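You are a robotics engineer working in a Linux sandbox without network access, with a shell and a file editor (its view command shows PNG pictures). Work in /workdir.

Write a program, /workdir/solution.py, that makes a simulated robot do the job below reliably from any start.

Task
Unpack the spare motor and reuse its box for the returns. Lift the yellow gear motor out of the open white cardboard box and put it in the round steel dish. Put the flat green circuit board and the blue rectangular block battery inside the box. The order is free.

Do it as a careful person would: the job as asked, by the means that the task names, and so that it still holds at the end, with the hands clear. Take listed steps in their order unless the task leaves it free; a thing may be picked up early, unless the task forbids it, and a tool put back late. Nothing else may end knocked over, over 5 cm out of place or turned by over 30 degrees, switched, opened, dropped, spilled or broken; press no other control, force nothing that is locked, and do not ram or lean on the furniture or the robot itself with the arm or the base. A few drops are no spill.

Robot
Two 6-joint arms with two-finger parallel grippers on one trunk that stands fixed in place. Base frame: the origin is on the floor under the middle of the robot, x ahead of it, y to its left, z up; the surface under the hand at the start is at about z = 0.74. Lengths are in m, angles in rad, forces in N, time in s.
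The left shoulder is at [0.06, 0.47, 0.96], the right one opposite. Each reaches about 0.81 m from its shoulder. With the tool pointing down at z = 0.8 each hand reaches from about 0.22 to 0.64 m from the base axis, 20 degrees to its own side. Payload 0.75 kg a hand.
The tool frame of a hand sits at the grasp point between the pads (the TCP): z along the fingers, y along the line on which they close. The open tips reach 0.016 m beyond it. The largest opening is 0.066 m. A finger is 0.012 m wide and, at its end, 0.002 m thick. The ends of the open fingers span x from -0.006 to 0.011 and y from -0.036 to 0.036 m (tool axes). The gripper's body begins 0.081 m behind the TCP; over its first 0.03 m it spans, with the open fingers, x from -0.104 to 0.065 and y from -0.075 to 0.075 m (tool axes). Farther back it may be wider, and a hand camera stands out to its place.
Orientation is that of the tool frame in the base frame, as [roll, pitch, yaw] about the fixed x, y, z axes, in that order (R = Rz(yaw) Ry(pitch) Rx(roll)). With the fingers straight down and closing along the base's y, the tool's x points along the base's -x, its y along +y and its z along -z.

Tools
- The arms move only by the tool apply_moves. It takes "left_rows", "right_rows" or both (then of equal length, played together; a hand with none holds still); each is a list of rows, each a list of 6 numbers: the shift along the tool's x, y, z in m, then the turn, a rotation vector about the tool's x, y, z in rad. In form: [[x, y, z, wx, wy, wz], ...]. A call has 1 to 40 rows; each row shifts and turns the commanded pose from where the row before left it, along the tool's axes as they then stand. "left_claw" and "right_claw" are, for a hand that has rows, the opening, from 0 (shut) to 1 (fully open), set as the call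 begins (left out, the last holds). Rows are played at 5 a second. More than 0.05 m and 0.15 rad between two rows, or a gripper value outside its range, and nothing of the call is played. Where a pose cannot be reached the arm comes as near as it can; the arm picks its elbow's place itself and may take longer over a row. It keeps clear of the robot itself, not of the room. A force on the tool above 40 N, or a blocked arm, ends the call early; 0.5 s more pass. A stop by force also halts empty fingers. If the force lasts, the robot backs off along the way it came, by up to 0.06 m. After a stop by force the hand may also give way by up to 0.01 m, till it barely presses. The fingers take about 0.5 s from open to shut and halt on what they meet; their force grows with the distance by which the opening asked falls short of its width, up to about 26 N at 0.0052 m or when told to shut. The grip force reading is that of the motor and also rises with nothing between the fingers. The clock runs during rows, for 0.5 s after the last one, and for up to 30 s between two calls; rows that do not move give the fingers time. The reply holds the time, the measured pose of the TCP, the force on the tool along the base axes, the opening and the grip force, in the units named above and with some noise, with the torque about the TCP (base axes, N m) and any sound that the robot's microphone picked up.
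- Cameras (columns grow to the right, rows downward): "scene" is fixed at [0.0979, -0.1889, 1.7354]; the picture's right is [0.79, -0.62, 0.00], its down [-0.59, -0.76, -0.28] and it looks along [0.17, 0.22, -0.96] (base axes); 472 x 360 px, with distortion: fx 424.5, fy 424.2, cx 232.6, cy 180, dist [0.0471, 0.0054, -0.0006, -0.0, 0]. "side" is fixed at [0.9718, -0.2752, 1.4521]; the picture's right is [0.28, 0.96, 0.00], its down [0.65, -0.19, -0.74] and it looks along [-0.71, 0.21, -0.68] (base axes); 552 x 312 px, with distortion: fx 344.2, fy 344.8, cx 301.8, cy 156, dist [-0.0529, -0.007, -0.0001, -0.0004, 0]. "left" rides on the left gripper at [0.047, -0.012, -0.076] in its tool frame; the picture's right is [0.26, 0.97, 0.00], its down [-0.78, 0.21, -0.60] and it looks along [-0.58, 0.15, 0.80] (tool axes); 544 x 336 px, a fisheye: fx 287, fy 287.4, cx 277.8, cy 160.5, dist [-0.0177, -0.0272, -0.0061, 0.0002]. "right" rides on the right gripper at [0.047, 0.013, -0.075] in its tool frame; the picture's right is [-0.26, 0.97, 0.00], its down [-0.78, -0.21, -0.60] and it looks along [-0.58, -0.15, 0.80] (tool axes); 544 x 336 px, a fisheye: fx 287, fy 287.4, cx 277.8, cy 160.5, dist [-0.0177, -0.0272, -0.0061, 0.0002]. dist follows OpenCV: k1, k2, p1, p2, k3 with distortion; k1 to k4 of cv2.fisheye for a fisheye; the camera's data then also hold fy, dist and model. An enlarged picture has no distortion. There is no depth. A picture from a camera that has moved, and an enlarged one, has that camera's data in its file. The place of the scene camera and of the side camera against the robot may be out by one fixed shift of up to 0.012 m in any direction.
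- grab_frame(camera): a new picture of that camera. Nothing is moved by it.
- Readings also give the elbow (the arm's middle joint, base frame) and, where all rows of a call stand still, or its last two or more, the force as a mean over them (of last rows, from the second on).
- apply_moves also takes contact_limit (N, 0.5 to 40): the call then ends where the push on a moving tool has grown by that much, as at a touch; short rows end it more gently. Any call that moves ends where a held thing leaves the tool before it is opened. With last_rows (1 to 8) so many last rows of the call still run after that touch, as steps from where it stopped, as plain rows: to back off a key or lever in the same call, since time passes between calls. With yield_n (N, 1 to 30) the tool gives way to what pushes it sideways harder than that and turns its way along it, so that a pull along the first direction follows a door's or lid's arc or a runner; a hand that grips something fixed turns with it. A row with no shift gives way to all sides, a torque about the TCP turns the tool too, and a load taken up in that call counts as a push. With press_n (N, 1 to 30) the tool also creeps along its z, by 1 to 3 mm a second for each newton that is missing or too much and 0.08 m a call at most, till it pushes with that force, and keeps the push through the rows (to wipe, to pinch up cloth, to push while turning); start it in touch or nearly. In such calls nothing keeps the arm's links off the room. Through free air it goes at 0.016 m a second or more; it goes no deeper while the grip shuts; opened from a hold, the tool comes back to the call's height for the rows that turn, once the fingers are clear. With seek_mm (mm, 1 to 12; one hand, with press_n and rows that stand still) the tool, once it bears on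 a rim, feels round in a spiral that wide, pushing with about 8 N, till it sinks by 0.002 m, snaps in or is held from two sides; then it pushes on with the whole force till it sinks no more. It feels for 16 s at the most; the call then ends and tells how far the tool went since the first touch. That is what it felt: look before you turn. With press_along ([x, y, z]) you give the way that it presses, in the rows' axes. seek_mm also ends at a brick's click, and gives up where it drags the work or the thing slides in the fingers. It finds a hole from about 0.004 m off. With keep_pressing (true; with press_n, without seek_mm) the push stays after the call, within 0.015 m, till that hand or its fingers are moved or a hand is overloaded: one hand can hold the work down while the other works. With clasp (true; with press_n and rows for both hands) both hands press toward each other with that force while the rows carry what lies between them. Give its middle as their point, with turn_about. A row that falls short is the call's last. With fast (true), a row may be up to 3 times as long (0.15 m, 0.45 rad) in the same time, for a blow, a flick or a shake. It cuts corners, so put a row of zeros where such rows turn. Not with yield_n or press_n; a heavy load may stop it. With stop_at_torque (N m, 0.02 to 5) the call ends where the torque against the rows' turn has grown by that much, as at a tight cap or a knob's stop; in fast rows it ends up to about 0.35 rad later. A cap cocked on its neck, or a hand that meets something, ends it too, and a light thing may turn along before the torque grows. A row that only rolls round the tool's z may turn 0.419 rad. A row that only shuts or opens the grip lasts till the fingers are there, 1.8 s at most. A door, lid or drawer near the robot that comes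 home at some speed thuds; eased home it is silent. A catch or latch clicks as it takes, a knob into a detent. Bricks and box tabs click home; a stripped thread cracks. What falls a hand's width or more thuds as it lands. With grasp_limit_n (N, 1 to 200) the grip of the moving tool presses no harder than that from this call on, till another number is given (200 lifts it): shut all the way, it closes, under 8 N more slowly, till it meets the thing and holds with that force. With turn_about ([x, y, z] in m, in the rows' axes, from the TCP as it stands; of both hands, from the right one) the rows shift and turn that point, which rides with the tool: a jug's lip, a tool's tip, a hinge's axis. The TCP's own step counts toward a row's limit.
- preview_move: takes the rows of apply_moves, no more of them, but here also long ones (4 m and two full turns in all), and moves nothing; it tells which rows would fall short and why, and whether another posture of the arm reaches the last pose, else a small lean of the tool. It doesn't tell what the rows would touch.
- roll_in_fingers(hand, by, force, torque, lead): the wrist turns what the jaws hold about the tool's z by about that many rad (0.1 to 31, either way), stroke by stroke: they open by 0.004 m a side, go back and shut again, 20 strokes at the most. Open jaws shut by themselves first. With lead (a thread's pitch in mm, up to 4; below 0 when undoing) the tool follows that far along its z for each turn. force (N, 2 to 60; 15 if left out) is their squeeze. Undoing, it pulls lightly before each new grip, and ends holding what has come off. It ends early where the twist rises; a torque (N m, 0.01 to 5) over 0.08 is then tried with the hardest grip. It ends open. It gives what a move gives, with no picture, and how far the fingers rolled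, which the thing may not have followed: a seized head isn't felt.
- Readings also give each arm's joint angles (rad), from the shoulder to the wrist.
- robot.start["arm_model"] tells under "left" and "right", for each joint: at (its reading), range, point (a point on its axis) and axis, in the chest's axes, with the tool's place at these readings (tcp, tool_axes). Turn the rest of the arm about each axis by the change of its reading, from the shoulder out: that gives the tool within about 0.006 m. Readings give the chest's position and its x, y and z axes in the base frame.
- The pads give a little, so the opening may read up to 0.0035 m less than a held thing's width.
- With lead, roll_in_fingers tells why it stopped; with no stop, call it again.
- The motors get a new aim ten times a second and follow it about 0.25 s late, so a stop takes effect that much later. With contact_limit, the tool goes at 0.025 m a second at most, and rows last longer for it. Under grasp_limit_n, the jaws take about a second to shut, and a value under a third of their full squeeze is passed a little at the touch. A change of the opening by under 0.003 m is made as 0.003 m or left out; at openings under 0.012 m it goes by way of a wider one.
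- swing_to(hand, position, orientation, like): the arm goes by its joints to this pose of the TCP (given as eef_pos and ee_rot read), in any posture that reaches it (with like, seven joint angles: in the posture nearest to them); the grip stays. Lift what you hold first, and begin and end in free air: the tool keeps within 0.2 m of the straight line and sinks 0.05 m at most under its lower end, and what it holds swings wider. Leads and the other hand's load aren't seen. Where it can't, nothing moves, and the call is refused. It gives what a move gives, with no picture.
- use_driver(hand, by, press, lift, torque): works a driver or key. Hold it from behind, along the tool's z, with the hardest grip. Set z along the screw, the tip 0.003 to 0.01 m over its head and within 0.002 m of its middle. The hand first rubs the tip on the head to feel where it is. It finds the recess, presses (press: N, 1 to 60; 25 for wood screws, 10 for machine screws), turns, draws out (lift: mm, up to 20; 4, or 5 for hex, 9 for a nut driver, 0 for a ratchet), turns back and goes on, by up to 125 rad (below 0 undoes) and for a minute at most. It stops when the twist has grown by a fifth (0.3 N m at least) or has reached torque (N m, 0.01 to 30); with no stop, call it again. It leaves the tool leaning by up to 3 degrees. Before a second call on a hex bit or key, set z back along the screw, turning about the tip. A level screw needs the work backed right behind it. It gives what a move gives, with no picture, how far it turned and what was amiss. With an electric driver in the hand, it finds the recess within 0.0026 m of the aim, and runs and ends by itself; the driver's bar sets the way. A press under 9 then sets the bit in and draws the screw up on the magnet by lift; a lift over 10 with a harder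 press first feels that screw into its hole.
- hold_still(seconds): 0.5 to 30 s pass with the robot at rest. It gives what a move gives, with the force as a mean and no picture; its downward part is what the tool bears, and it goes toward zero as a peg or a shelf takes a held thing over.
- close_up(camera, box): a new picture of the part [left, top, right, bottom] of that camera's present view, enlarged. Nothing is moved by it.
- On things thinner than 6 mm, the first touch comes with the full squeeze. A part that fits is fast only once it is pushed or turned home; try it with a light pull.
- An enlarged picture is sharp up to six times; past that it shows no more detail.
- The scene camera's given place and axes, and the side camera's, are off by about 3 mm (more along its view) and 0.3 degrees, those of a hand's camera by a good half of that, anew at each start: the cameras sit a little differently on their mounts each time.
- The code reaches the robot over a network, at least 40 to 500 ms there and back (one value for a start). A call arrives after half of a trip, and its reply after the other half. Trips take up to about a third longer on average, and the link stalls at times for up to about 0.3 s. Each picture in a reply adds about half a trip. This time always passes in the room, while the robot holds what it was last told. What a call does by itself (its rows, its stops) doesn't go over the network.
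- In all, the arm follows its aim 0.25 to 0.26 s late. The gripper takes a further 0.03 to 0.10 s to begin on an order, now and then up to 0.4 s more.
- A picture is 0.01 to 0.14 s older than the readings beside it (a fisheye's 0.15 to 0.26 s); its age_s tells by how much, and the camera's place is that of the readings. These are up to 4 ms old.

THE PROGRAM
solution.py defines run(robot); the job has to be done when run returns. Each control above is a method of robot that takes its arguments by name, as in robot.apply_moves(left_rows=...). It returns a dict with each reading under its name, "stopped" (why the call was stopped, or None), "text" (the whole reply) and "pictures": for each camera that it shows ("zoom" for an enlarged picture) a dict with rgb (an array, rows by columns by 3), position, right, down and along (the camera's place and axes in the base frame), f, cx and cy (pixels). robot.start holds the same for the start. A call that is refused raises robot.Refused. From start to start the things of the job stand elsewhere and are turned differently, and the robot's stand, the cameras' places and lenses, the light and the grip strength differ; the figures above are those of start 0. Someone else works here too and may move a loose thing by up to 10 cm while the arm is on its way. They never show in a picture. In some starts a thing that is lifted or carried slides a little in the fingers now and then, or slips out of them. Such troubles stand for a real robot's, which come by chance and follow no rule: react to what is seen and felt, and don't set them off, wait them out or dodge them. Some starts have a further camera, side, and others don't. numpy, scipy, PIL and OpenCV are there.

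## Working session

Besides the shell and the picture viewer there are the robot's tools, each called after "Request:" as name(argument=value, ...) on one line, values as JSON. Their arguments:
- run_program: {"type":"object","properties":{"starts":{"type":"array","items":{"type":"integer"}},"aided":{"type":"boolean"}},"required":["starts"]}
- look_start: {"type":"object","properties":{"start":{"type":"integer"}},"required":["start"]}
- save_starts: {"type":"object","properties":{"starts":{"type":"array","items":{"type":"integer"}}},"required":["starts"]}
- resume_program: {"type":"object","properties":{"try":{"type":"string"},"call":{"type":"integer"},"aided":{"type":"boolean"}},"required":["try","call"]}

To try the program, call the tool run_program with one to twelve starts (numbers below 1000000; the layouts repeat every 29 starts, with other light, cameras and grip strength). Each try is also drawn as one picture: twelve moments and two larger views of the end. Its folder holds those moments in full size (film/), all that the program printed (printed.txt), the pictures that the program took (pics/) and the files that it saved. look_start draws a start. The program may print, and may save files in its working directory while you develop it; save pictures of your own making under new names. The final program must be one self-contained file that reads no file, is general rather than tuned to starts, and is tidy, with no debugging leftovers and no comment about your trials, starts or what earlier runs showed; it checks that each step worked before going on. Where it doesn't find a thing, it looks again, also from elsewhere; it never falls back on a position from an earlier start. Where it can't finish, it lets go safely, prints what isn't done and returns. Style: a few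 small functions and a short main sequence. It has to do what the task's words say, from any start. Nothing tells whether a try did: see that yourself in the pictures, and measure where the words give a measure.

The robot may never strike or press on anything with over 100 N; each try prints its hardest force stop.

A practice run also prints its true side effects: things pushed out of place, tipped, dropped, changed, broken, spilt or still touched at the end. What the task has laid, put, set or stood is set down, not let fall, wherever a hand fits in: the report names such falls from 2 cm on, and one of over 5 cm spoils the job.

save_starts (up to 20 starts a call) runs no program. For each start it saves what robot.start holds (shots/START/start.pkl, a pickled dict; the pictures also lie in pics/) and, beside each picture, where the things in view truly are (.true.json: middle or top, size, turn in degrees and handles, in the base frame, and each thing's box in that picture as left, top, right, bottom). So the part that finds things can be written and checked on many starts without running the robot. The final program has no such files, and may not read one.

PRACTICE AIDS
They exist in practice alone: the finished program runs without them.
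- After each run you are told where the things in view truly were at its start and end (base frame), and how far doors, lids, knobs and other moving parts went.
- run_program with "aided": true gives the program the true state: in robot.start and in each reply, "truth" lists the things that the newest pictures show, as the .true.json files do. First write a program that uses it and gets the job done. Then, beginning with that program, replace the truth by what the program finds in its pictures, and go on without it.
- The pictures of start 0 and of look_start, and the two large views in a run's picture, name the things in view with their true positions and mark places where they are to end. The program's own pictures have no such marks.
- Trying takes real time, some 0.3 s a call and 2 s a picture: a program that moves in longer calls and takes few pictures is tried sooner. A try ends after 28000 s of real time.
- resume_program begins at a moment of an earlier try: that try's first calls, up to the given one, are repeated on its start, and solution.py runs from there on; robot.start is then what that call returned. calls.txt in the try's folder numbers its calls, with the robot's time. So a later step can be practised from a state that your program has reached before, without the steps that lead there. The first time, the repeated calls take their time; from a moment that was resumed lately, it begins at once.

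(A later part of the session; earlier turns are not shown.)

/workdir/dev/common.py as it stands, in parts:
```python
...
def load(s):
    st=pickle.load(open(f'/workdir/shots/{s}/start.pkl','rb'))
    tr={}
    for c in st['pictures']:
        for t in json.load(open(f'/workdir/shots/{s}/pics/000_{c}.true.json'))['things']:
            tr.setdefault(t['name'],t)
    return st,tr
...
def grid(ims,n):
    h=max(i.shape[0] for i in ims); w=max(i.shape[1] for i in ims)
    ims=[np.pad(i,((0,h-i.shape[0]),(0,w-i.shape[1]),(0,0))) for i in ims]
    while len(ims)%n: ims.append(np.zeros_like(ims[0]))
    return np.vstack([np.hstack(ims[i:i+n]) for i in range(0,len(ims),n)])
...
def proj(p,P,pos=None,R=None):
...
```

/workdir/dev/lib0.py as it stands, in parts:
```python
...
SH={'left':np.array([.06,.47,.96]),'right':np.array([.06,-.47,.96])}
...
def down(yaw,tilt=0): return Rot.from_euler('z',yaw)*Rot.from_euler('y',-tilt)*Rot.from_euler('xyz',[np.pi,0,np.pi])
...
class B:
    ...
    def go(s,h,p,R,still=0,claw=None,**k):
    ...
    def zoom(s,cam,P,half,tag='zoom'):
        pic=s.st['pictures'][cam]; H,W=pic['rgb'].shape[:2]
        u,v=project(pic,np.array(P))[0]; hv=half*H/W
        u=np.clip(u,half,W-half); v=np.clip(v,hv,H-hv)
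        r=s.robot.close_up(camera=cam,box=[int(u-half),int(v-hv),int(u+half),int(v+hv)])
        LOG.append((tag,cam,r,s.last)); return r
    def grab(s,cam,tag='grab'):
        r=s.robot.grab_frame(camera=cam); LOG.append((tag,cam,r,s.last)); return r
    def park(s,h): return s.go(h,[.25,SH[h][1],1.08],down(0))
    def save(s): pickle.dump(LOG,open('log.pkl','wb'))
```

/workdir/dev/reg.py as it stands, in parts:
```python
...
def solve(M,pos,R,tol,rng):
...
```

```bash
cd /workdir/dev; cat > fitm.py <<'EOF'
from common import *
from scipy.optimize import least_squares
out=pickle.load(open('reg.pkl','rb'))
def axes(model,q):
    pts=np.array(model['point'])+[0,0,.96]; ax=np.array(model['axis'],float); tcp=np.array(model['tcp'])+[0,0,.96]
    Rt=np.array(model['tool_axes']).T
    for i in range(7):
        if i==2: continue
        R=Rot.from_rotvec(ax[i]/np.linalg.norm(ax[i])*(q[i]-model['at'][i])).as_matrix(); c=pts[i].copy()
        pts[i+1:]=(pts[i+1:]-c)@R.T+c; ax[i+1:]=ax[i+1:]@R.T; tcp=R@(tcp-c)+c; Rt=R@Rt
    k=[0,1,3,4,5,6]
    return pts[k],ax[k],tcp,Rt
for (s,h),D in out.items():
    m=load(s)[0]['arm_model'][h]
    A=[];y=[];fk=[]
    for rd,pos,R,r in D:
        pts,ax,tcp,Rt=axes(m,rd[h+'_joint angles'])
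        tp=np.array(rd[h+'_eef_pos']); fk.append(tcp-tp)
        dR=r[1]@R.T; dt=r[0]+dR@(tp-pos)-tp; rv=Rot.from_matrix(dR).as_rotvec()
        Jp=np.cross(ax,tp-pts).T; Jr=ax.T
        wr=pts[4]
        load_=np.array([np.cross(wr-pts[i],[0,0,-1])@ax[i] for i in (1,2)])
        A.append(np.block([[Jp,np.eye(3),np.zeros((3,3)),Rt,np.zeros((3,3)),Jp[:,1:3]*load_],[Jr*.1,np.zeros((3,3)),np.eye(3)*.1,np.zeros((3,3)),Rt*.1,Jr[:,1:3]*load_*.1]]))
        y.append(np.r_[dt,rv*.1])
    A=np.vstack(A); y=np.concatenate(y)
    print(s,h,'fk err',np.abs(fk).max(0)*1e3)
    for name,cols in (('const',list(range(6,12))),('joints+shift',list(range(9))),('joints+shift+tool',list(range(9))+list(range(12,18))),('all',list(range(20)))):
        pri=np.r_[[.05]*6,[.01]*3,[.05 if name=='const' else .005]*3,[.005]*3,[.03]*3,[.05]*2][cols]
        a=A[:,cols]; x=np.linalg.solve(a.T@a/.0005**2+np.diag(1/pri**2),a.T@y/.0005**2)
        e=(a@x-y).reshape(-1,6)*[1e3,1e3,1e3,573,573,573]
        print('  ',name,'rms',np.round(e.std(0),2),'max',np.round(np.abs(e).max(0),1), np.round(x*np.r_[[57.3]*6,[1e3]*3,[57.3]*3,[1e3]*3,[57.3]*5][cols],1) if name=='all' else '')
EOF
python3 fitm.py
```

```text
1 left fk err [0.4386 0.6737 0.8299]
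   const rms [0.86 1.05 0.62 0.33 0.43 0.26] max [1.7 2.1 1.4 0.7 0.8 0.4] 
   joints+shift rms [0.41 0.52 0.5  0.12 0.12 0.03] max [1.  1.1 1.  0.2 0.2 0.1] 
   joints+shift+tool rms [0.25 0.33 0.39 0.07 0.1  0.04] max [0.5 0.9 1.  0.1 0.3 0.1] 
   all rms [0.21 0.34 0.27 0.07 0.12 0.04] max [0.4 1.  0.7 0.1 0.3 0.1] [ 0.4  0.   0.5 -1.2  0.1 -1.6 -9.   2.2  0.7 -0.   0.1  0.   0.9  0.4 -0.3 -0.1 -0.2  0.5  0.3 -2.3]
1 right fk err [0.4686 0.5324 0.7406]
   const rms [2.57 3.38 1.06 0.72 0.59 0.72] max [5.4 6.  2.5 1.3 1.1 1.1] 
   joints+shift rms [0.67 0.83 0.27 0.08 0.11 0.02] max [1.4 2.  0.7 0.2 0.3 0.1] 
   joints+shift+tool rms [0.22 0.32 0.3  0.06 0.1  0.02] max [0.4 0.6 0.6 0.2 0.2 0.1] 
   all rms [0.21 0.27 0.33 0.05 0.07 0.03] max [0.4 0.6 0.7 0.2 0.1 0.1] [  1.3  -0.1   0.3  -3.8  -1.4  -2.2 -13.    5.3  -0.1  -0.2   0.1   0.1  -0.8  -1.4   0.3   0.   -0.1  -0.8   0.1  -0.5]
2 left fk err [0.4521 0.6719 0.6261]
   const rms [2.42 2.84 0.82 0.49 0.53 0.64] max [5.1 4.9 1.5 1.  1.  1. ] 
   joints+shift rms [0.92 0.84 0.47 0.14 0.18 0.09] max [2.4 2.4 1.  0.3 0.5 0.3] 
   joints+shift+tool rms [0.2  0.37 0.25 0.06 0.07 0.04] max [0.5 0.7 0.6 0.2 0.2 0.1] 
   all rms [0.2  0.29 0.23 0.05 0.06 0.04] max [0.5 0.6 0.5 0.1 0.1 0.1] [-1.  -0.1 -0.3  3.7  1.1 -0.7  6.6 -2.9 -1.2 -0.2 -0.2 -0.   1.8  0.5 -0.2  0.3 -0.2  0.3 -0.4  1.4]
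2 right fk err [0.6228 0.3862 0.8085]
   const rms [0.8  0.84 0.32 0.22 0.29 0.17] max [1.9 2.  0.8 0.4 0.6 0.3] 
   joints+shift rms [0.75 0.69 0.17 0.13 0.12 0.05] max [1.9 1.7 0.3 0.4 0.3 0.1] 
   joints+shift+tool rms [0.17 0.19 0.17 0.07 0.03 0.04] max [0.4 0.3 0.4 0.1 0.1 0.1] 
   all rms [0.17 0.18 0.17 0.05 0.03 0.03] max [0.4 0.4 0.4 0.1 0.1 0.1] [ 0.1  0.1  0.  -0.9 -0.1 -1.1 -0.8 -4.3  0.  -0.1 -0.1  0.1 -1.6 -0.1 -0.4 -0.1 -0.3 -0.4 -0.1 -0.4]
3 left fk err [0.5944 0.7491 0.9142]
   const rms [1.92 2.02 1.4  0.31 0.34 0.38] max [3.8 3.9 3.  0.6 0.5 0.6] 
   joints+shift rms [1.62 1.64 0.92 0.06 0.05 0.05] max [4.  3.8 1.8 0.2 0.1 0.2] 
   joints+shift+tool rms [0.53 0.96 0.58 0.12 0.08 0.04] max [1.4 1.6 1.1 0.3 0.3 0.1] 
   all rms [0.51 0.72 0.32 0.14 0.11 0.06] max [1.1 1.3 0.8 0.3 0.3 0.1] [-0.6 -0.2  0.8  1.7  0.1  0.9  1.9  8.9  3.5  0.2  0.4  0.   3.5  0.9 -0.7  0.1  0.1 -0.4  1.2 -6.2]
3 right fk err [0.6706 0.7323 0.4427]
   const rms [1.35 2.69 0.52 0.52 0.57 0.47] max [3.  4.1 1.  1.1 1.1 0.8] 
   joints+shift rms [0.87 0.93 0.41 0.08 0.07 0.03] max [1.6 2.4 0.7 0.3 0.2 0.1] 
   joints+shift+tool rms [0.6  0.67 0.47 0.07 0.08 0.04] max [1.4 1.4 0.9 0.2 0.1 0.1] 
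   all rms [0.56 0.52 0.35 0.06 0.06 0.03] max [1.1 1.1 0.8 0.1 0.1 0.1] [ 0.9 -0.5  1.3 -2.8 -0.7  2.7  3.1  4.4  4.  -0.3  0.1 -0.1 -0.  -1.3  1.  -0.1  0.1  0.8  1.2 -4.7]
10 left fk err [0.6096 0.4559 0.6283]
   const rms [1.31 2.32 1.19 0.17 0.66 0.49] max [2.3 5.3 2.2 0.4 1.3 0.8] 
   joints+shift rms [0.85 0.6  0.46 0.1  0.13 0.04] max [1.8 1.8 0.9 0.4 0.3 0.1] 
   joints+shift+tool rms [0.41 0.38 0.35 0.08 0.1  0.05] max [0.9 0.8 1.1 0.3 0.2 0.1] 
   all rms [0.36 0.31 0.36 0.06 0.07 0.03] max [0.9 0.7 1.1 0.1 0.2 0.1] [ 0.8 -0.2  0.6 -2.9  0.8  0.8  8.4 -1.4  2.5  0.4  0.1  0.1 -1.2 -0.1  2.4  0.1 -0.1 -0.6  0.6 -0.8]
10 right fk err [0.6127 0.4477 0.5625]
   const rms [4.55 4.81 1.3  0.68 0.86 1.08] max [10.4  9.8  2.   1.1  1.4  1.6] 
   joints+shift rms [0.78 0.51 0.4  0.09 0.12 0.06] max [1.7 1.5 1.1 0.4 0.3 0.1] 
   joints+shift+tool rms [0.42 0.34 0.41 0.09 0.13 0.07] max [1.  0.6 1.3 0.3 0.3 0.1] 
   all rms [0.35 0.22 0.41 0.06 0.05 0.02] max [0.8 0.4 1.2 0.1 0.1 0. ] [ 2.2  0.4  0.3 -6.4 -1.5 -0.1  1.3  2.4  3.8 -0.5 -0.2  0.  -1.1  0.4  0.1 -0.1  0.   0.   0.6 -1.8]
```

```bash
cd /workdir; sed -i 's/^        print(h,.to.,p/        if r["stopped"] or odd or getattr(s,"v",0): print(h,"to",p/' dev/lib0.py; cat dev/lib0.py > solution.py; cat >> solution.py <<'EOF'
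def run(robot):
    b=B(robot); b.park('left'); h='right'
    p=np.array([.38,0.0,1.0]); d=p-SH[h]; yaw=np.arctan2(d[1],d[0])
    view=p-b.st['pictures']['scene']['position']; view/=np.linalg.norm(view)
    z=np.array([np.cos(yaw),np.sin(yaw),0]); z-=view*(z@view); z/=np.linalg.norm(z)
    R0=Rot.from_matrix(np.c_[view,np.cross(z,view),z])
    b.go(h,[.33,-.1,1.02],down(yaw))
    for roll,claw in ((0,1),(90,1),(160,1),(45,1),(-90,1),(0,.5),(0,0)):
        b.go(h,p,R0*Rot.from_euler('z',roll,degrees=True),still=3,claw=claw)
        b.zoom('scene',p-z*.06,75,'prof')
        b.grab(h)
    b.save()
EOF
```

```text
(no output)
```

Request:
run_program(starts=[0])

```text
start 0: the program ran to its end; ended at 40 s after 23 calls; force stops 0; side effects: none; picture: runs/005_start0/film.png
truly, at the start (base frame, m): gear motor middle [0.383, -0.118, 0.766], turned 173.0 degrees; parts dish top [0.278, 0.113, 0.754], turned -13.0 degrees; blinker kit board middle [0.621, -0.073, 0.746], turned -120.0 degrees; spares box middle [0.385, -0.12, 0.788], turned 173.0 degrees; block battery middle [0.303, -0.242, 0.764], turned 82.0 degrees; steel parts dish middle [0.278, 0.113, 0.761], turned -13.0 degrees; foam pad middle [0.385, -0.12, 0.748], turned 173.0 degrees; red probe middle [0.478, -0.215, 0.745], turned -90.0 degrees; black probe middle [0.52, -0.215, 0.745], turned -90.0 degrees; green rechargeable cell middle [0.496, -0.1, 0.748], turned -90.0 degrees; soldering iron middle [0.506, 0.136, 0.78], turned -90.0 degrees; orange rechargeable cell middle [0.511, -0.1, 0.748], turned -90.0 degrees; black test lead plug middle [0.56, -0.38, 0.779], turned -90.0 degrees; red test lead middle [0.49, -0.394, 0.746]; blue rechargeable cell middle [0.526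, -0.1, 0.748], turned -90.0 degrees; black test lead middle [0.552, -0.328, 0.746]
truly, at the end (base frame, m): gear motor middle [0.383, -0.118, 0.766], turned 173.0 degrees; parts dish top [0.278, 0.113, 0.754], turned -13.0 degrees; blinker kit board middle [0.621, -0.073, 0.746], turned -120.0 degrees; spares box middle [0.385, -0.12, 0.788], turned 173.0 degrees; block battery middle [0.303, -0.242, 0.764], turned 82.0 degrees; foam pad middle [0.385, -0.12, 0.748], turned 173.0 degrees; steel parts dish middle [0.278, 0.113, 0.761], turned -13.0 degrees; green rechargeable cell middle [0.496, -0.1, 0.748], turned -90.0 degrees; soldering iron middle [0.506, 0.136, 0.78], turned -90.0 degrees; orange rechargeable cell middle [0.511, -0.1, 0.748], turned -90.0 degrees; blue rechargeable cell middle [0.526, -0.1, 0.748], turned -90.0 degrees; cell tray middle [0.52, -0.1, 0.744], turned -90.0 degrees; iron stand middle [0.505, 0.122, 0.763], turned -90.0 degrees; purple rechargeable cell middle [0.541, -0.1, 0.748], turned -90.0 degrees; reel of solder middle [0.607, 0.05, 0.755], turned 150.0 degrees; tin of brass wool middle [0.59, 0.115, 0.755], turned -90.0 degrees
```

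```bash
cd /workdir/dev; cat > prof.py <<'EOF'
from common import *
L=pickle.load(open('../runs/005_start0/log.pkl','rb'))
ims=[]
P=[e for e in L if e[0]=='prof']
for k,axis in ((0,1),(1,0),(4,0),(6,1)):
    e=P[k]; p=e[2]['pictures']['zoom']; r=e[3]
    tp=np.array(r['right_eef_pos']); R=Rot.from_euler('xyz',r['right_ee_rot']).as_matrix()
    res=.00033
    a=np.arange(-.125,.125,res); z=np.arange(-.16,.03,res)
    A,Z=np.meshgrid(a,z)
    Q=tp+A[...,None]*R[:,axis]+Z[...,None]*R[:,2]
    uv=proj(p,Q.reshape(-1,3)).reshape(*A.shape,2).astype(np.float32)
    im=cv2.remap(p['rgb'],uv[...,0],uv[...,1],cv2.INTER_CUBIC)
    im=(255*(im/255.)**.5).astype(np.uint8); o=im.copy()
    for v in range(-120,121,20):
        c=int((v/1000+.125)/res); cv2.line(o,(c,0),(c,2000),(255,0,0) if v==0 else (0,255,255),1); cv2.putText(im,str(v),(c+2,12),0,.4,(255,0,0)); cv2.putText(o,str(v),(c+2,12),0,.4,(255,0,0))
    for v in range(-160,30,20):
        c=int((v/1000+.16)/res); cv2.line(o,(0,c),(2000,c),(255,0,0) if v==0 else (0,255,255),1); cv2.putText(im,str(v),(2,c-2),0,.4,(255,0,0)); cv2.putText(o,str(v),(2,c-2),0,.4,(255,0,0))
    ims.append(cv2.addWeighted(im,.65,o,.35,0))
save('h.png',grid(ims,2))
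EOF
python3 prof.py
```

```text
(no output)
```

View /workdir/dev/h.png

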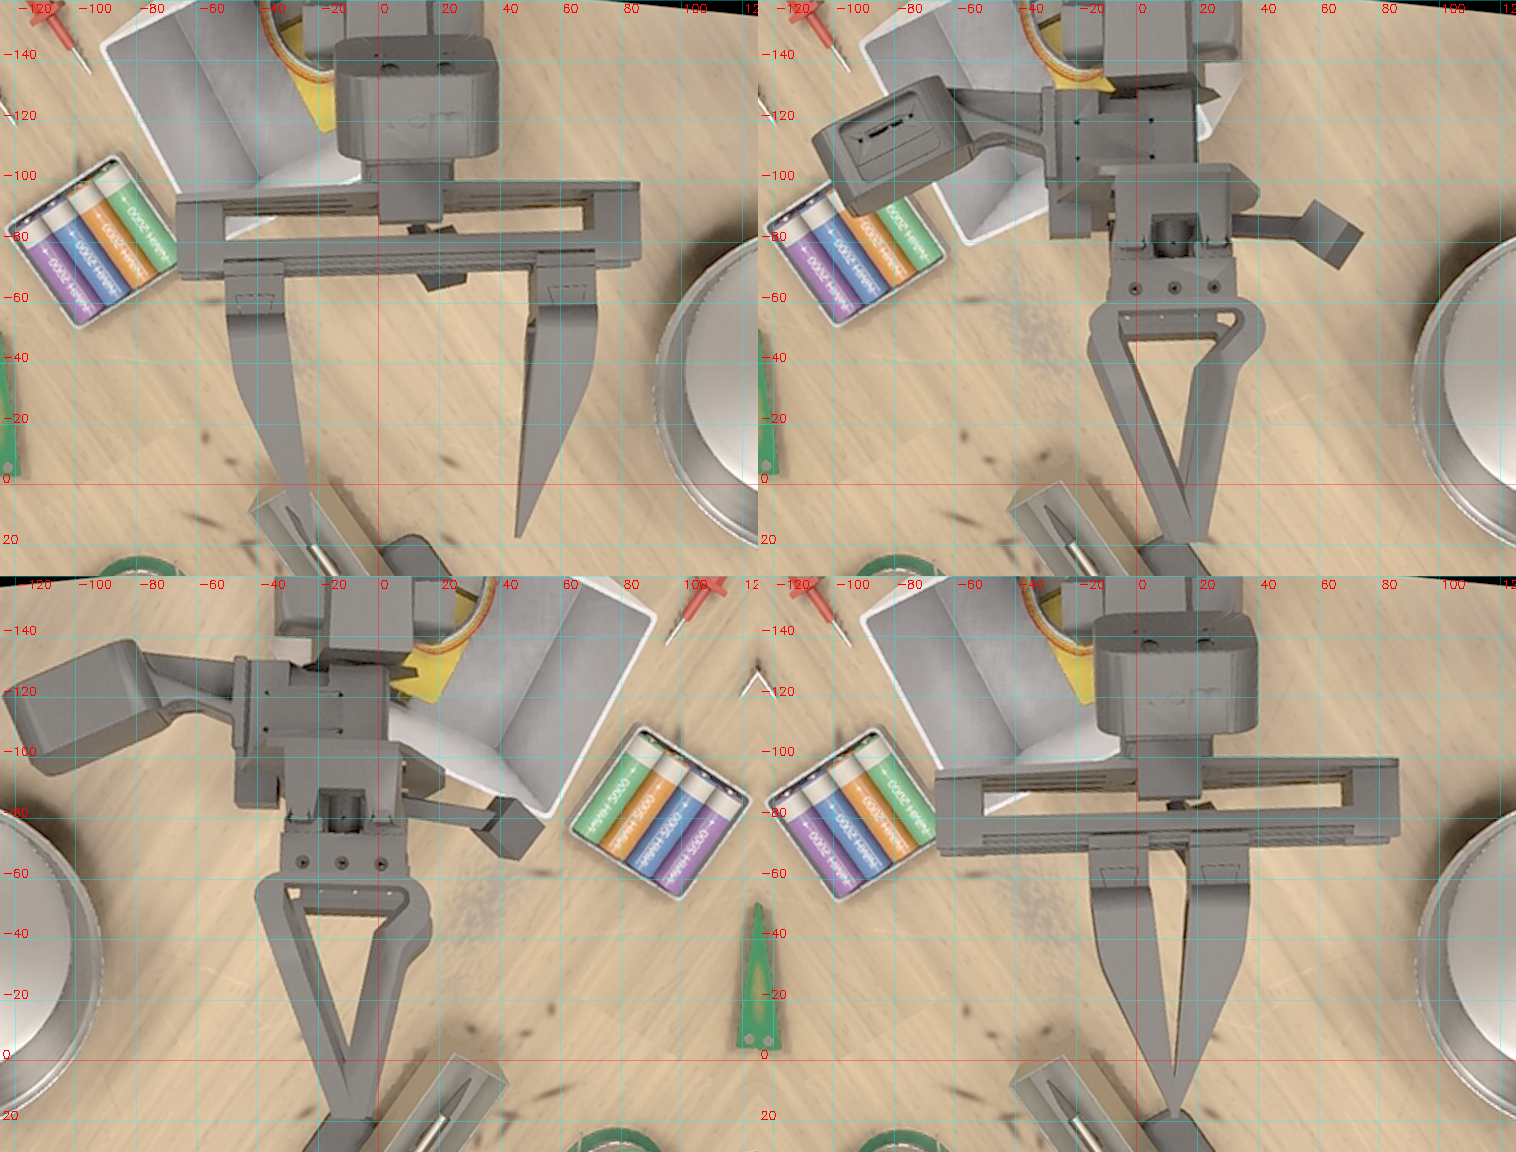

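```bash
cd /workdir/dev; cat > kin.py <<'EOF'
from common import *
K=[0,1,3,4,5,6]
class Arm:
    def __init__(s,m):
        s.at=np.array(m['at'])[K]; s.pts=(np.array(m['point'])+[0,0,.96])[K]; s.ax=np.array(m['axis'],float)[K]
        s.ax/=np.linalg.norm(s.ax,axis=1)[:,None]
        s.tcp=np.array(m['tcp'])+[0,0,.96]; s.R=Rot.from_matrix(np.array(m['tool_axes']).T).as_matrix()
    def fk(s,q):
        pts,ax,tcp,Rt=s.pts.copy(),s.ax.copy(),s.tcp,s.R
        for i in range(6):
            R=cv2.Rodrigues(ax[i]*(q[i]-s.at[i]))[0]; c=pts[i].copy()
            pts[i+1:]=(pts[i+1:]-c)@R.T+c; ax[i+1:]=ax[i+1:]@R.T; tcp=R@(tcp-c)+c; Rt=R@Rt
        return tcp,Rt,np.vstack([np.cross(ax,tcp-pts).T,ax.T]),pts
if __name__=='__main__':
  for s in (1,2):
    L=pickle.load(open(f'../runs/004_start{s}/log.pkl','rb')); st=load(s)[0]
    h='right'; a=Arm(st['arm_model'][h]); q0=a.at
    if s==1:
        _,_,_,pts=a.fk(np.zeros(6)); print(pts, a.fk(np.zeros(6))[:2])
    for e in L:
        if e[0]!='go' or e[1]!=h: continue
        r=e[4]; q=np.array(r[h+'_joint angles'])[K]; _,_,J,pts=a.fk(q)
        p=np.array(r[h+'_eef_pos']); R=Rot.from_euler('xyz',r[h+'_ee_rot'])
        dq=np.linalg.solve(J,np.r_[e[2]-p,(Rot.from_matrix(e[3])*R.inv()).as_rotvec()])
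        tau=J.T@np.r_[r[h+'_ft_force'],r[h+'_moment']]
        print(' '.join('%5.2f'%v for v in q-q0),'| lag',' '.join('%5.1f'%v for v in dq*1e3),'| tau',' '.join('%5.2f'%v for v in tau)); q0=q
    print()
EOF
python3 kin.py
```

```text
[[ 0.06   -0.47    0.9119]
 [ 0.06   -0.47    0.96  ]
 [ 0.1195 -0.47    1.26  ]
 [ 0.1196 -0.47    1.4601]
 [ 0.1196 -0.47    1.5601]
 [ 0.1196 -0.47    1.6649]] (array([ 0.1196, -0.47  ,  1.7599]), array([[ 1.    , -0.0007, -0.0006],
       [ 0.0007,  1.    ,  0.    ],
       [ 0.0006, -0.    ,  1.    ]]))
-1.05 -0.78  0.81  0.01 -0.04 -1.05 | lag   5.2 -11.7   0.1 -14.6   6.5   4.4 | tau -0.05 -0.26 -4.39  0.01 -2.81  0.03
 0.61  0.38  0.11 -0.00 -0.50 -0.00 | lag   9.7  23.9 -20.9 -11.5  -1.1   6.4 | tau -0.48  0.84  4.80 -0.27  3.00  0.02
 0.01  0.15  0.12  0.00 -0.28  0.00 | lag   4.0  25.4   3.7 -11.0 -10.2   7.0 | tau  0.09 -2.11 -2.64  0.08 -0.23  0.00
 0.00  0.01  0.00 -0.00 -0.01 -1.29 | lag   3.9   9.6   1.8  -8.7   1.4   0.6 | tau -0.56 -1.33 -1.48 -0.25  0.05  0.02
 0.00  0.00  0.00  0.00 -0.00  2.59 | lag   1.7   8.1   0.4 -10.7   2.2  11.5 | tau -0.15 -0.54 -0.08 -0.01  0.26  0.01
 0.35  0.36 -0.52 -0.01  0.17 -1.28 | lag   2.9   7.5  -4.9  -1.8   0.4  -6.4 | tau -0.27 -0.05  1.23  0.00  1.21  0.07
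 0.00 -0.07 -0.12  0.00  0.23  0.00 | lag  -1.2 -23.4 -12.5  -1.9   7.9  -4.7 | tau  0.09  3.62  2.70  0.13 -0.19  0.04
 0.08  0.44 -0.62  0.00  0.15 -0.00 | lag   1.0   4.2   1.8  -3.6  -0.9  -4.3 | tau -0.15  3.23  7.50 -0.09  5.20  0.05
 0.00  0.00  0.00 -0.00 -0.01 -1.40 | lag  -0.1   2.4   1.7  -1.8   2.9  -4.6 | tau -0.37 -1.21 -0.58 -0.10  0.16  0.03
 0.00  0.00 -0.00 -0.00  0.00  2.79 | lag   0.2   2.2   2.8   0.3  -1.2   6.2 | tau -0.26  0.90  2.84 -0.12  2.02 -0.05
-0.22 -0.10  0.34  0.01 -0.21 -1.39 | lag  -0.4 -27.5  -2.1  -5.0   3.5  -0.6 | tau -0.12  0.68 -3.90  0.11 -3.53  0.08
 0.05  0.13 -0.24  0.00 -0.25  0.00 | lag   0.2  11.0 -17.2  -4.6  -1.7  -2.4 | tau  0.03  2.13  6.85  0.03  5.16  0.01
-0.12  0.05 -0.01  0.00 -0.29 -0.00 | lag  -5.3   3.8  -1.1  -3.2  -5.6   0.1 | tau  0.34 -0.54  2.42  0.01  2.24 -0.01
-0.00  0.06  0.02  0.00 -0.08 -0.01 | lag  -3.0   5.8  12.8  -5.7  -9.6   4.3 | tau  0.49 -4.22 -3.62  0.06 -1.26 -0.02
-0.24 -0.39  0.53  0.00  0.49  0.00 | lag  -2.7 -35.0   7.7  -9.9   9.2   3.0 | tau -0.11  0.30 -5.47  0.09 -4.30  0.08
 0.09 -0.45  0.65  0.00 -0.20 -0.01 | lag   5.7 -16.4  -2.3 -10.9   2.5  14.0 | tau -0.52 -0.01 -4.93 -0.39 -2.68 -0.07
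-0.00 -0.15 -0.13  0.00  0.28  0.00 | lag   9.8 -13.3 -18.0 -11.1   8.1  14.6 | tau  0.47  2.79  2.67  0.31 -0.44  0.03
-0.61 -0.42 -0.08  0.01  0.51  0.01 | lag   2.9  -7.3 -22.2 -17.3   8.3   7.1 | tau  0.08  1.79  2.50  0.09 -0.74  0.00

-0.71 -0.68  0.49  0.01  0.18 -0.71 | lag   5.2 -10.4   3.3 -10.6   3.0   3.5 | tau  0.07  0.04 -3.82  0.07 -2.69  0.03
 0.62  0.39  0.10 -0.01 -0.50  0.01 | lag   3.5  16.5  -9.0  -3.9  -3.5  -2.7 | tau -0.65  0.85  4.69 -0.29  2.92  0.04
 0.00  0.15  0.13  0.00 -0.29 -0.00 | lag   2.3  13.7   5.2  -1.9  -1.9  -3.2 | tau  0.12 -1.78 -1.97  0.26 -0.03  0.13
 0.00  0.00  0.00 -0.01 -0.00 -1.29 | lag  -0.2  10.2   3.3   1.1   0.4  -7.6 | tau -0.33 -0.80  0.60 -0.02  0.62  0.08
 0.00  0.00  0.00  0.01  0.00  2.58 | lag  -0.9   9.9   0.7  -1.7   1.1   7.3 | tau  0.47 -0.61  0.42  0.14  0.61 -0.06
 0.35  0.36 -0.52 -0.01  0.17 -1.28 | lag   1.6   9.5  -3.9   4.2   1.4  -7.6 | tau -0.26  1.19  5.27 -0.10  2.78  0.01
 0.00 -0.07 -0.13  0.00  0.23 -0.00 | lag   0.1 -29.2  -6.5   5.6   4.7  -6.7 | tau -0.57  3.37  1.94 -0.23 -0.57  0.05
 0.08  0.43 -0.61  0.00  0.14 -0.01 | lag   3.0   6.8  -3.7   5.6  -1.1  -1.6 | tau  0.08  2.65  6.79  0.18  5.03  0.08
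 0.00  0.00 -0.00  0.00  0.00 -1.40 | lag   3.0   6.5  -3.8   3.6   0.3  -5.2 | tau -0.07  0.64  3.52  0.02  3.03  0.05
 0.00  0.00 -0.00  0.00  0.00  2.79 | lag   0.8   3.8   1.1   4.3  -0.5   3.2 | tau -0.50  1.40  4.45 -0.12  3.48 -0.02
-0.22 -0.08  0.32  0.00 -0.19 -1.39 | lag  -2.3 -39.1  16.5  -1.0 -12.4  -4.0 | tau  0.39 -0.77 -6.09  0.09 -4.28  0.00
 0.05  0.12 -0.24 -0.00 -0.26 -0.00 | lag   0.4   3.9   3.1   4.4 -13.0  -2.6 | tau -0.31  1.43  5.90  0.04  4.64  0.09
-0.12  0.04  0.00  0.00 -0.29 -0.00 | lag  -2.7   0.4   7.6   3.2 -18.0  -0.2 | tau  0.58  0.98  5.57  0.05  4.17 -0.06
 0.00  0.05  0.02  0.00 -0.09  0.00 | lag  -2.6   5.8  14.5   2.4 -14.2   1.3 | tau  0.55 -3.86 -2.86  0.07 -0.84 -0.02
-0.24 -0.40  0.53  0.01  0.49  0.00 | lag  -2.0 -28.5   4.9  -7.6   6.6  -0.4 | tau -0.12 -0.07 -5.44  0.05 -4.02  0.06
 0.10 -0.44  0.64 -0.01 -0.21 -0.00 | lag   4.4 -22.8   8.5  -2.0   0.3   4.0 | tau -0.61 -0.07 -4.87 -0.20 -2.69  0.02
 0.00 -0.15 -0.12  0.00  0.28  0.00 | lag   2.1 -16.1 -13.3  -1.7  10.3   1.1 | tau -0.25  2.65  1.80 -0.08 -0.85  0.02
-0.62 -0.43 -0.09  0.01  0.51 -0.02 | lag  11.8  -6.0 -17.5 -14.2   9.0  17.1 | tau -0.01  1.50  1.65 -0.05 -0.84  0.06
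```

```bash
cd /workdir/dev; cat > col.py <<'EOF'
from common import *
def chroma(rgb):
    l=np.log(cv2.GaussianBlur(rgb.astype(np.float32),(0,0),.6)+6)
    a=l[...,0]-l[...,1]; b=l[...,2]-l[...,1]; v=l[...,1]
    w=(a>.08)&(a<.45)&(b<-.22)&(b>-.7)&(v>4.2)&(rgb[...,0]<250)
    ref=[np.median(x[w]) for x in (a,b,v)]
    return a-ref[0],b-ref[1],v-ref[2],ref
if __name__=='__main__':
    refs=[]
    rows=[]
    for s in range(40):
        st,tr=load(s)
        for c,p in st['pictures'].items():
            refs.append(chroma(p['rgb'])[3])
    refs=np.array(refs); print(np.percentile(refs,[0,5,50,95,100],axis=0))
    for s in (4,9,17,22,26,33):
        st,tr=load(s); p=st['pictures']['scene']; a,b,v,_=chroma(p['rgb'])
        sm=lambda x: cv2.applyColorMap(np.clip(128+x*160,0,255).astype(np.uint8),cv2.COLORMAP_TURBO)[...,::-1]
        rows+= [p['rgb'],sm(a),sm(b)]
    save('h.png',grid(rows[:9],3))
    L=pickle.load(open('../runs/003_start0/log.pkl','rb'))
    Z=[e[-1]['pictures']['zoom'] for e in L if e[0]=='zoom']
    for k,pts in ((0,{'yellow':(215,125),'can':(262,210),'rim':(330,222),'inwall':(330,100),'inwall2':(370,170),'floor':(280,130),'outwall':(140,230),'foam':(228,225),'shadow':(330,260)}),(1,{'green':(260,190),'green2':(215,110),'flux':(198,165),'reel':(50,25),'bluecell':(95,305),'purple':(140,275),'greencell':(55,340)}),(2,{'top':(262,175),'side':(215,180)}),(3,{'dishfloor':(150,200),'bright':(230,260),'wall':(230,35),'wall2':(80,160)})):
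        a,b,v,_=chroma(Z[k]['rgb'])
        for n,(x,y) in pts.items(): print(n,Z[k]['rgb'][y,x],'%.2f %.2f %.2f'%(a[y,x],b[y,x],v[y,x]))
EOF
python3 col.py
```

```text
[[ 0.1412 -0.4251  4.6218]
 [ 0.162  -0.4074  4.8664]
 [ 0.2116 -0.3527  5.028 ]
 [ 0.253  -0.2885  5.2157]
 [ 0.3096 -0.2403  5.3295]]
yellow [183 141  37] 0.01 -0.90 0.26
can [119 109  95] -0.15 0.19 0.02
rim [202 192 187] -0.19 0.30 0.55
inwall [105  99  98] -0.18 0.31 -0.07
inwall2 [92 86 86] -0.18 0.32 -0.20
floor [110 104 101] -0.18 0.30 -0.04
outwall [130 113 101] -0.10 0.21 0.05
foam [71 58 51] -0.06 0.21 -0.55
shadow [83 64 45] 0.00 0.00 -0.48
green [23 83 39] -1.39 -0.32 -0.35
green2 [ 37 101  55] -1.25 -0.24 -0.23
flux [86 85 36] -0.25 -0.40 -0.31
reel [111  89  63] -0.05 0.03 -0.30
bluecell [ 45  63 101] -0.54 0.79 -0.59
purple [59 45 55] -0.01 0.55 -0.82
greencell [192 224 182] -0.43 0.12 0.49
top [52 64 96] -0.41 0.69 -0.61
side [72 61 62] -0.08 0.34 -0.65
dishfloor [117 106  94] -0.14 0.22 -0.07
bright [254 249 253] -0.22 0.34 0.76
wall [59 52 49] -0.13 0.27 -0.73
wall2 [48 42 35] -0.11 0.18 -0.92
```

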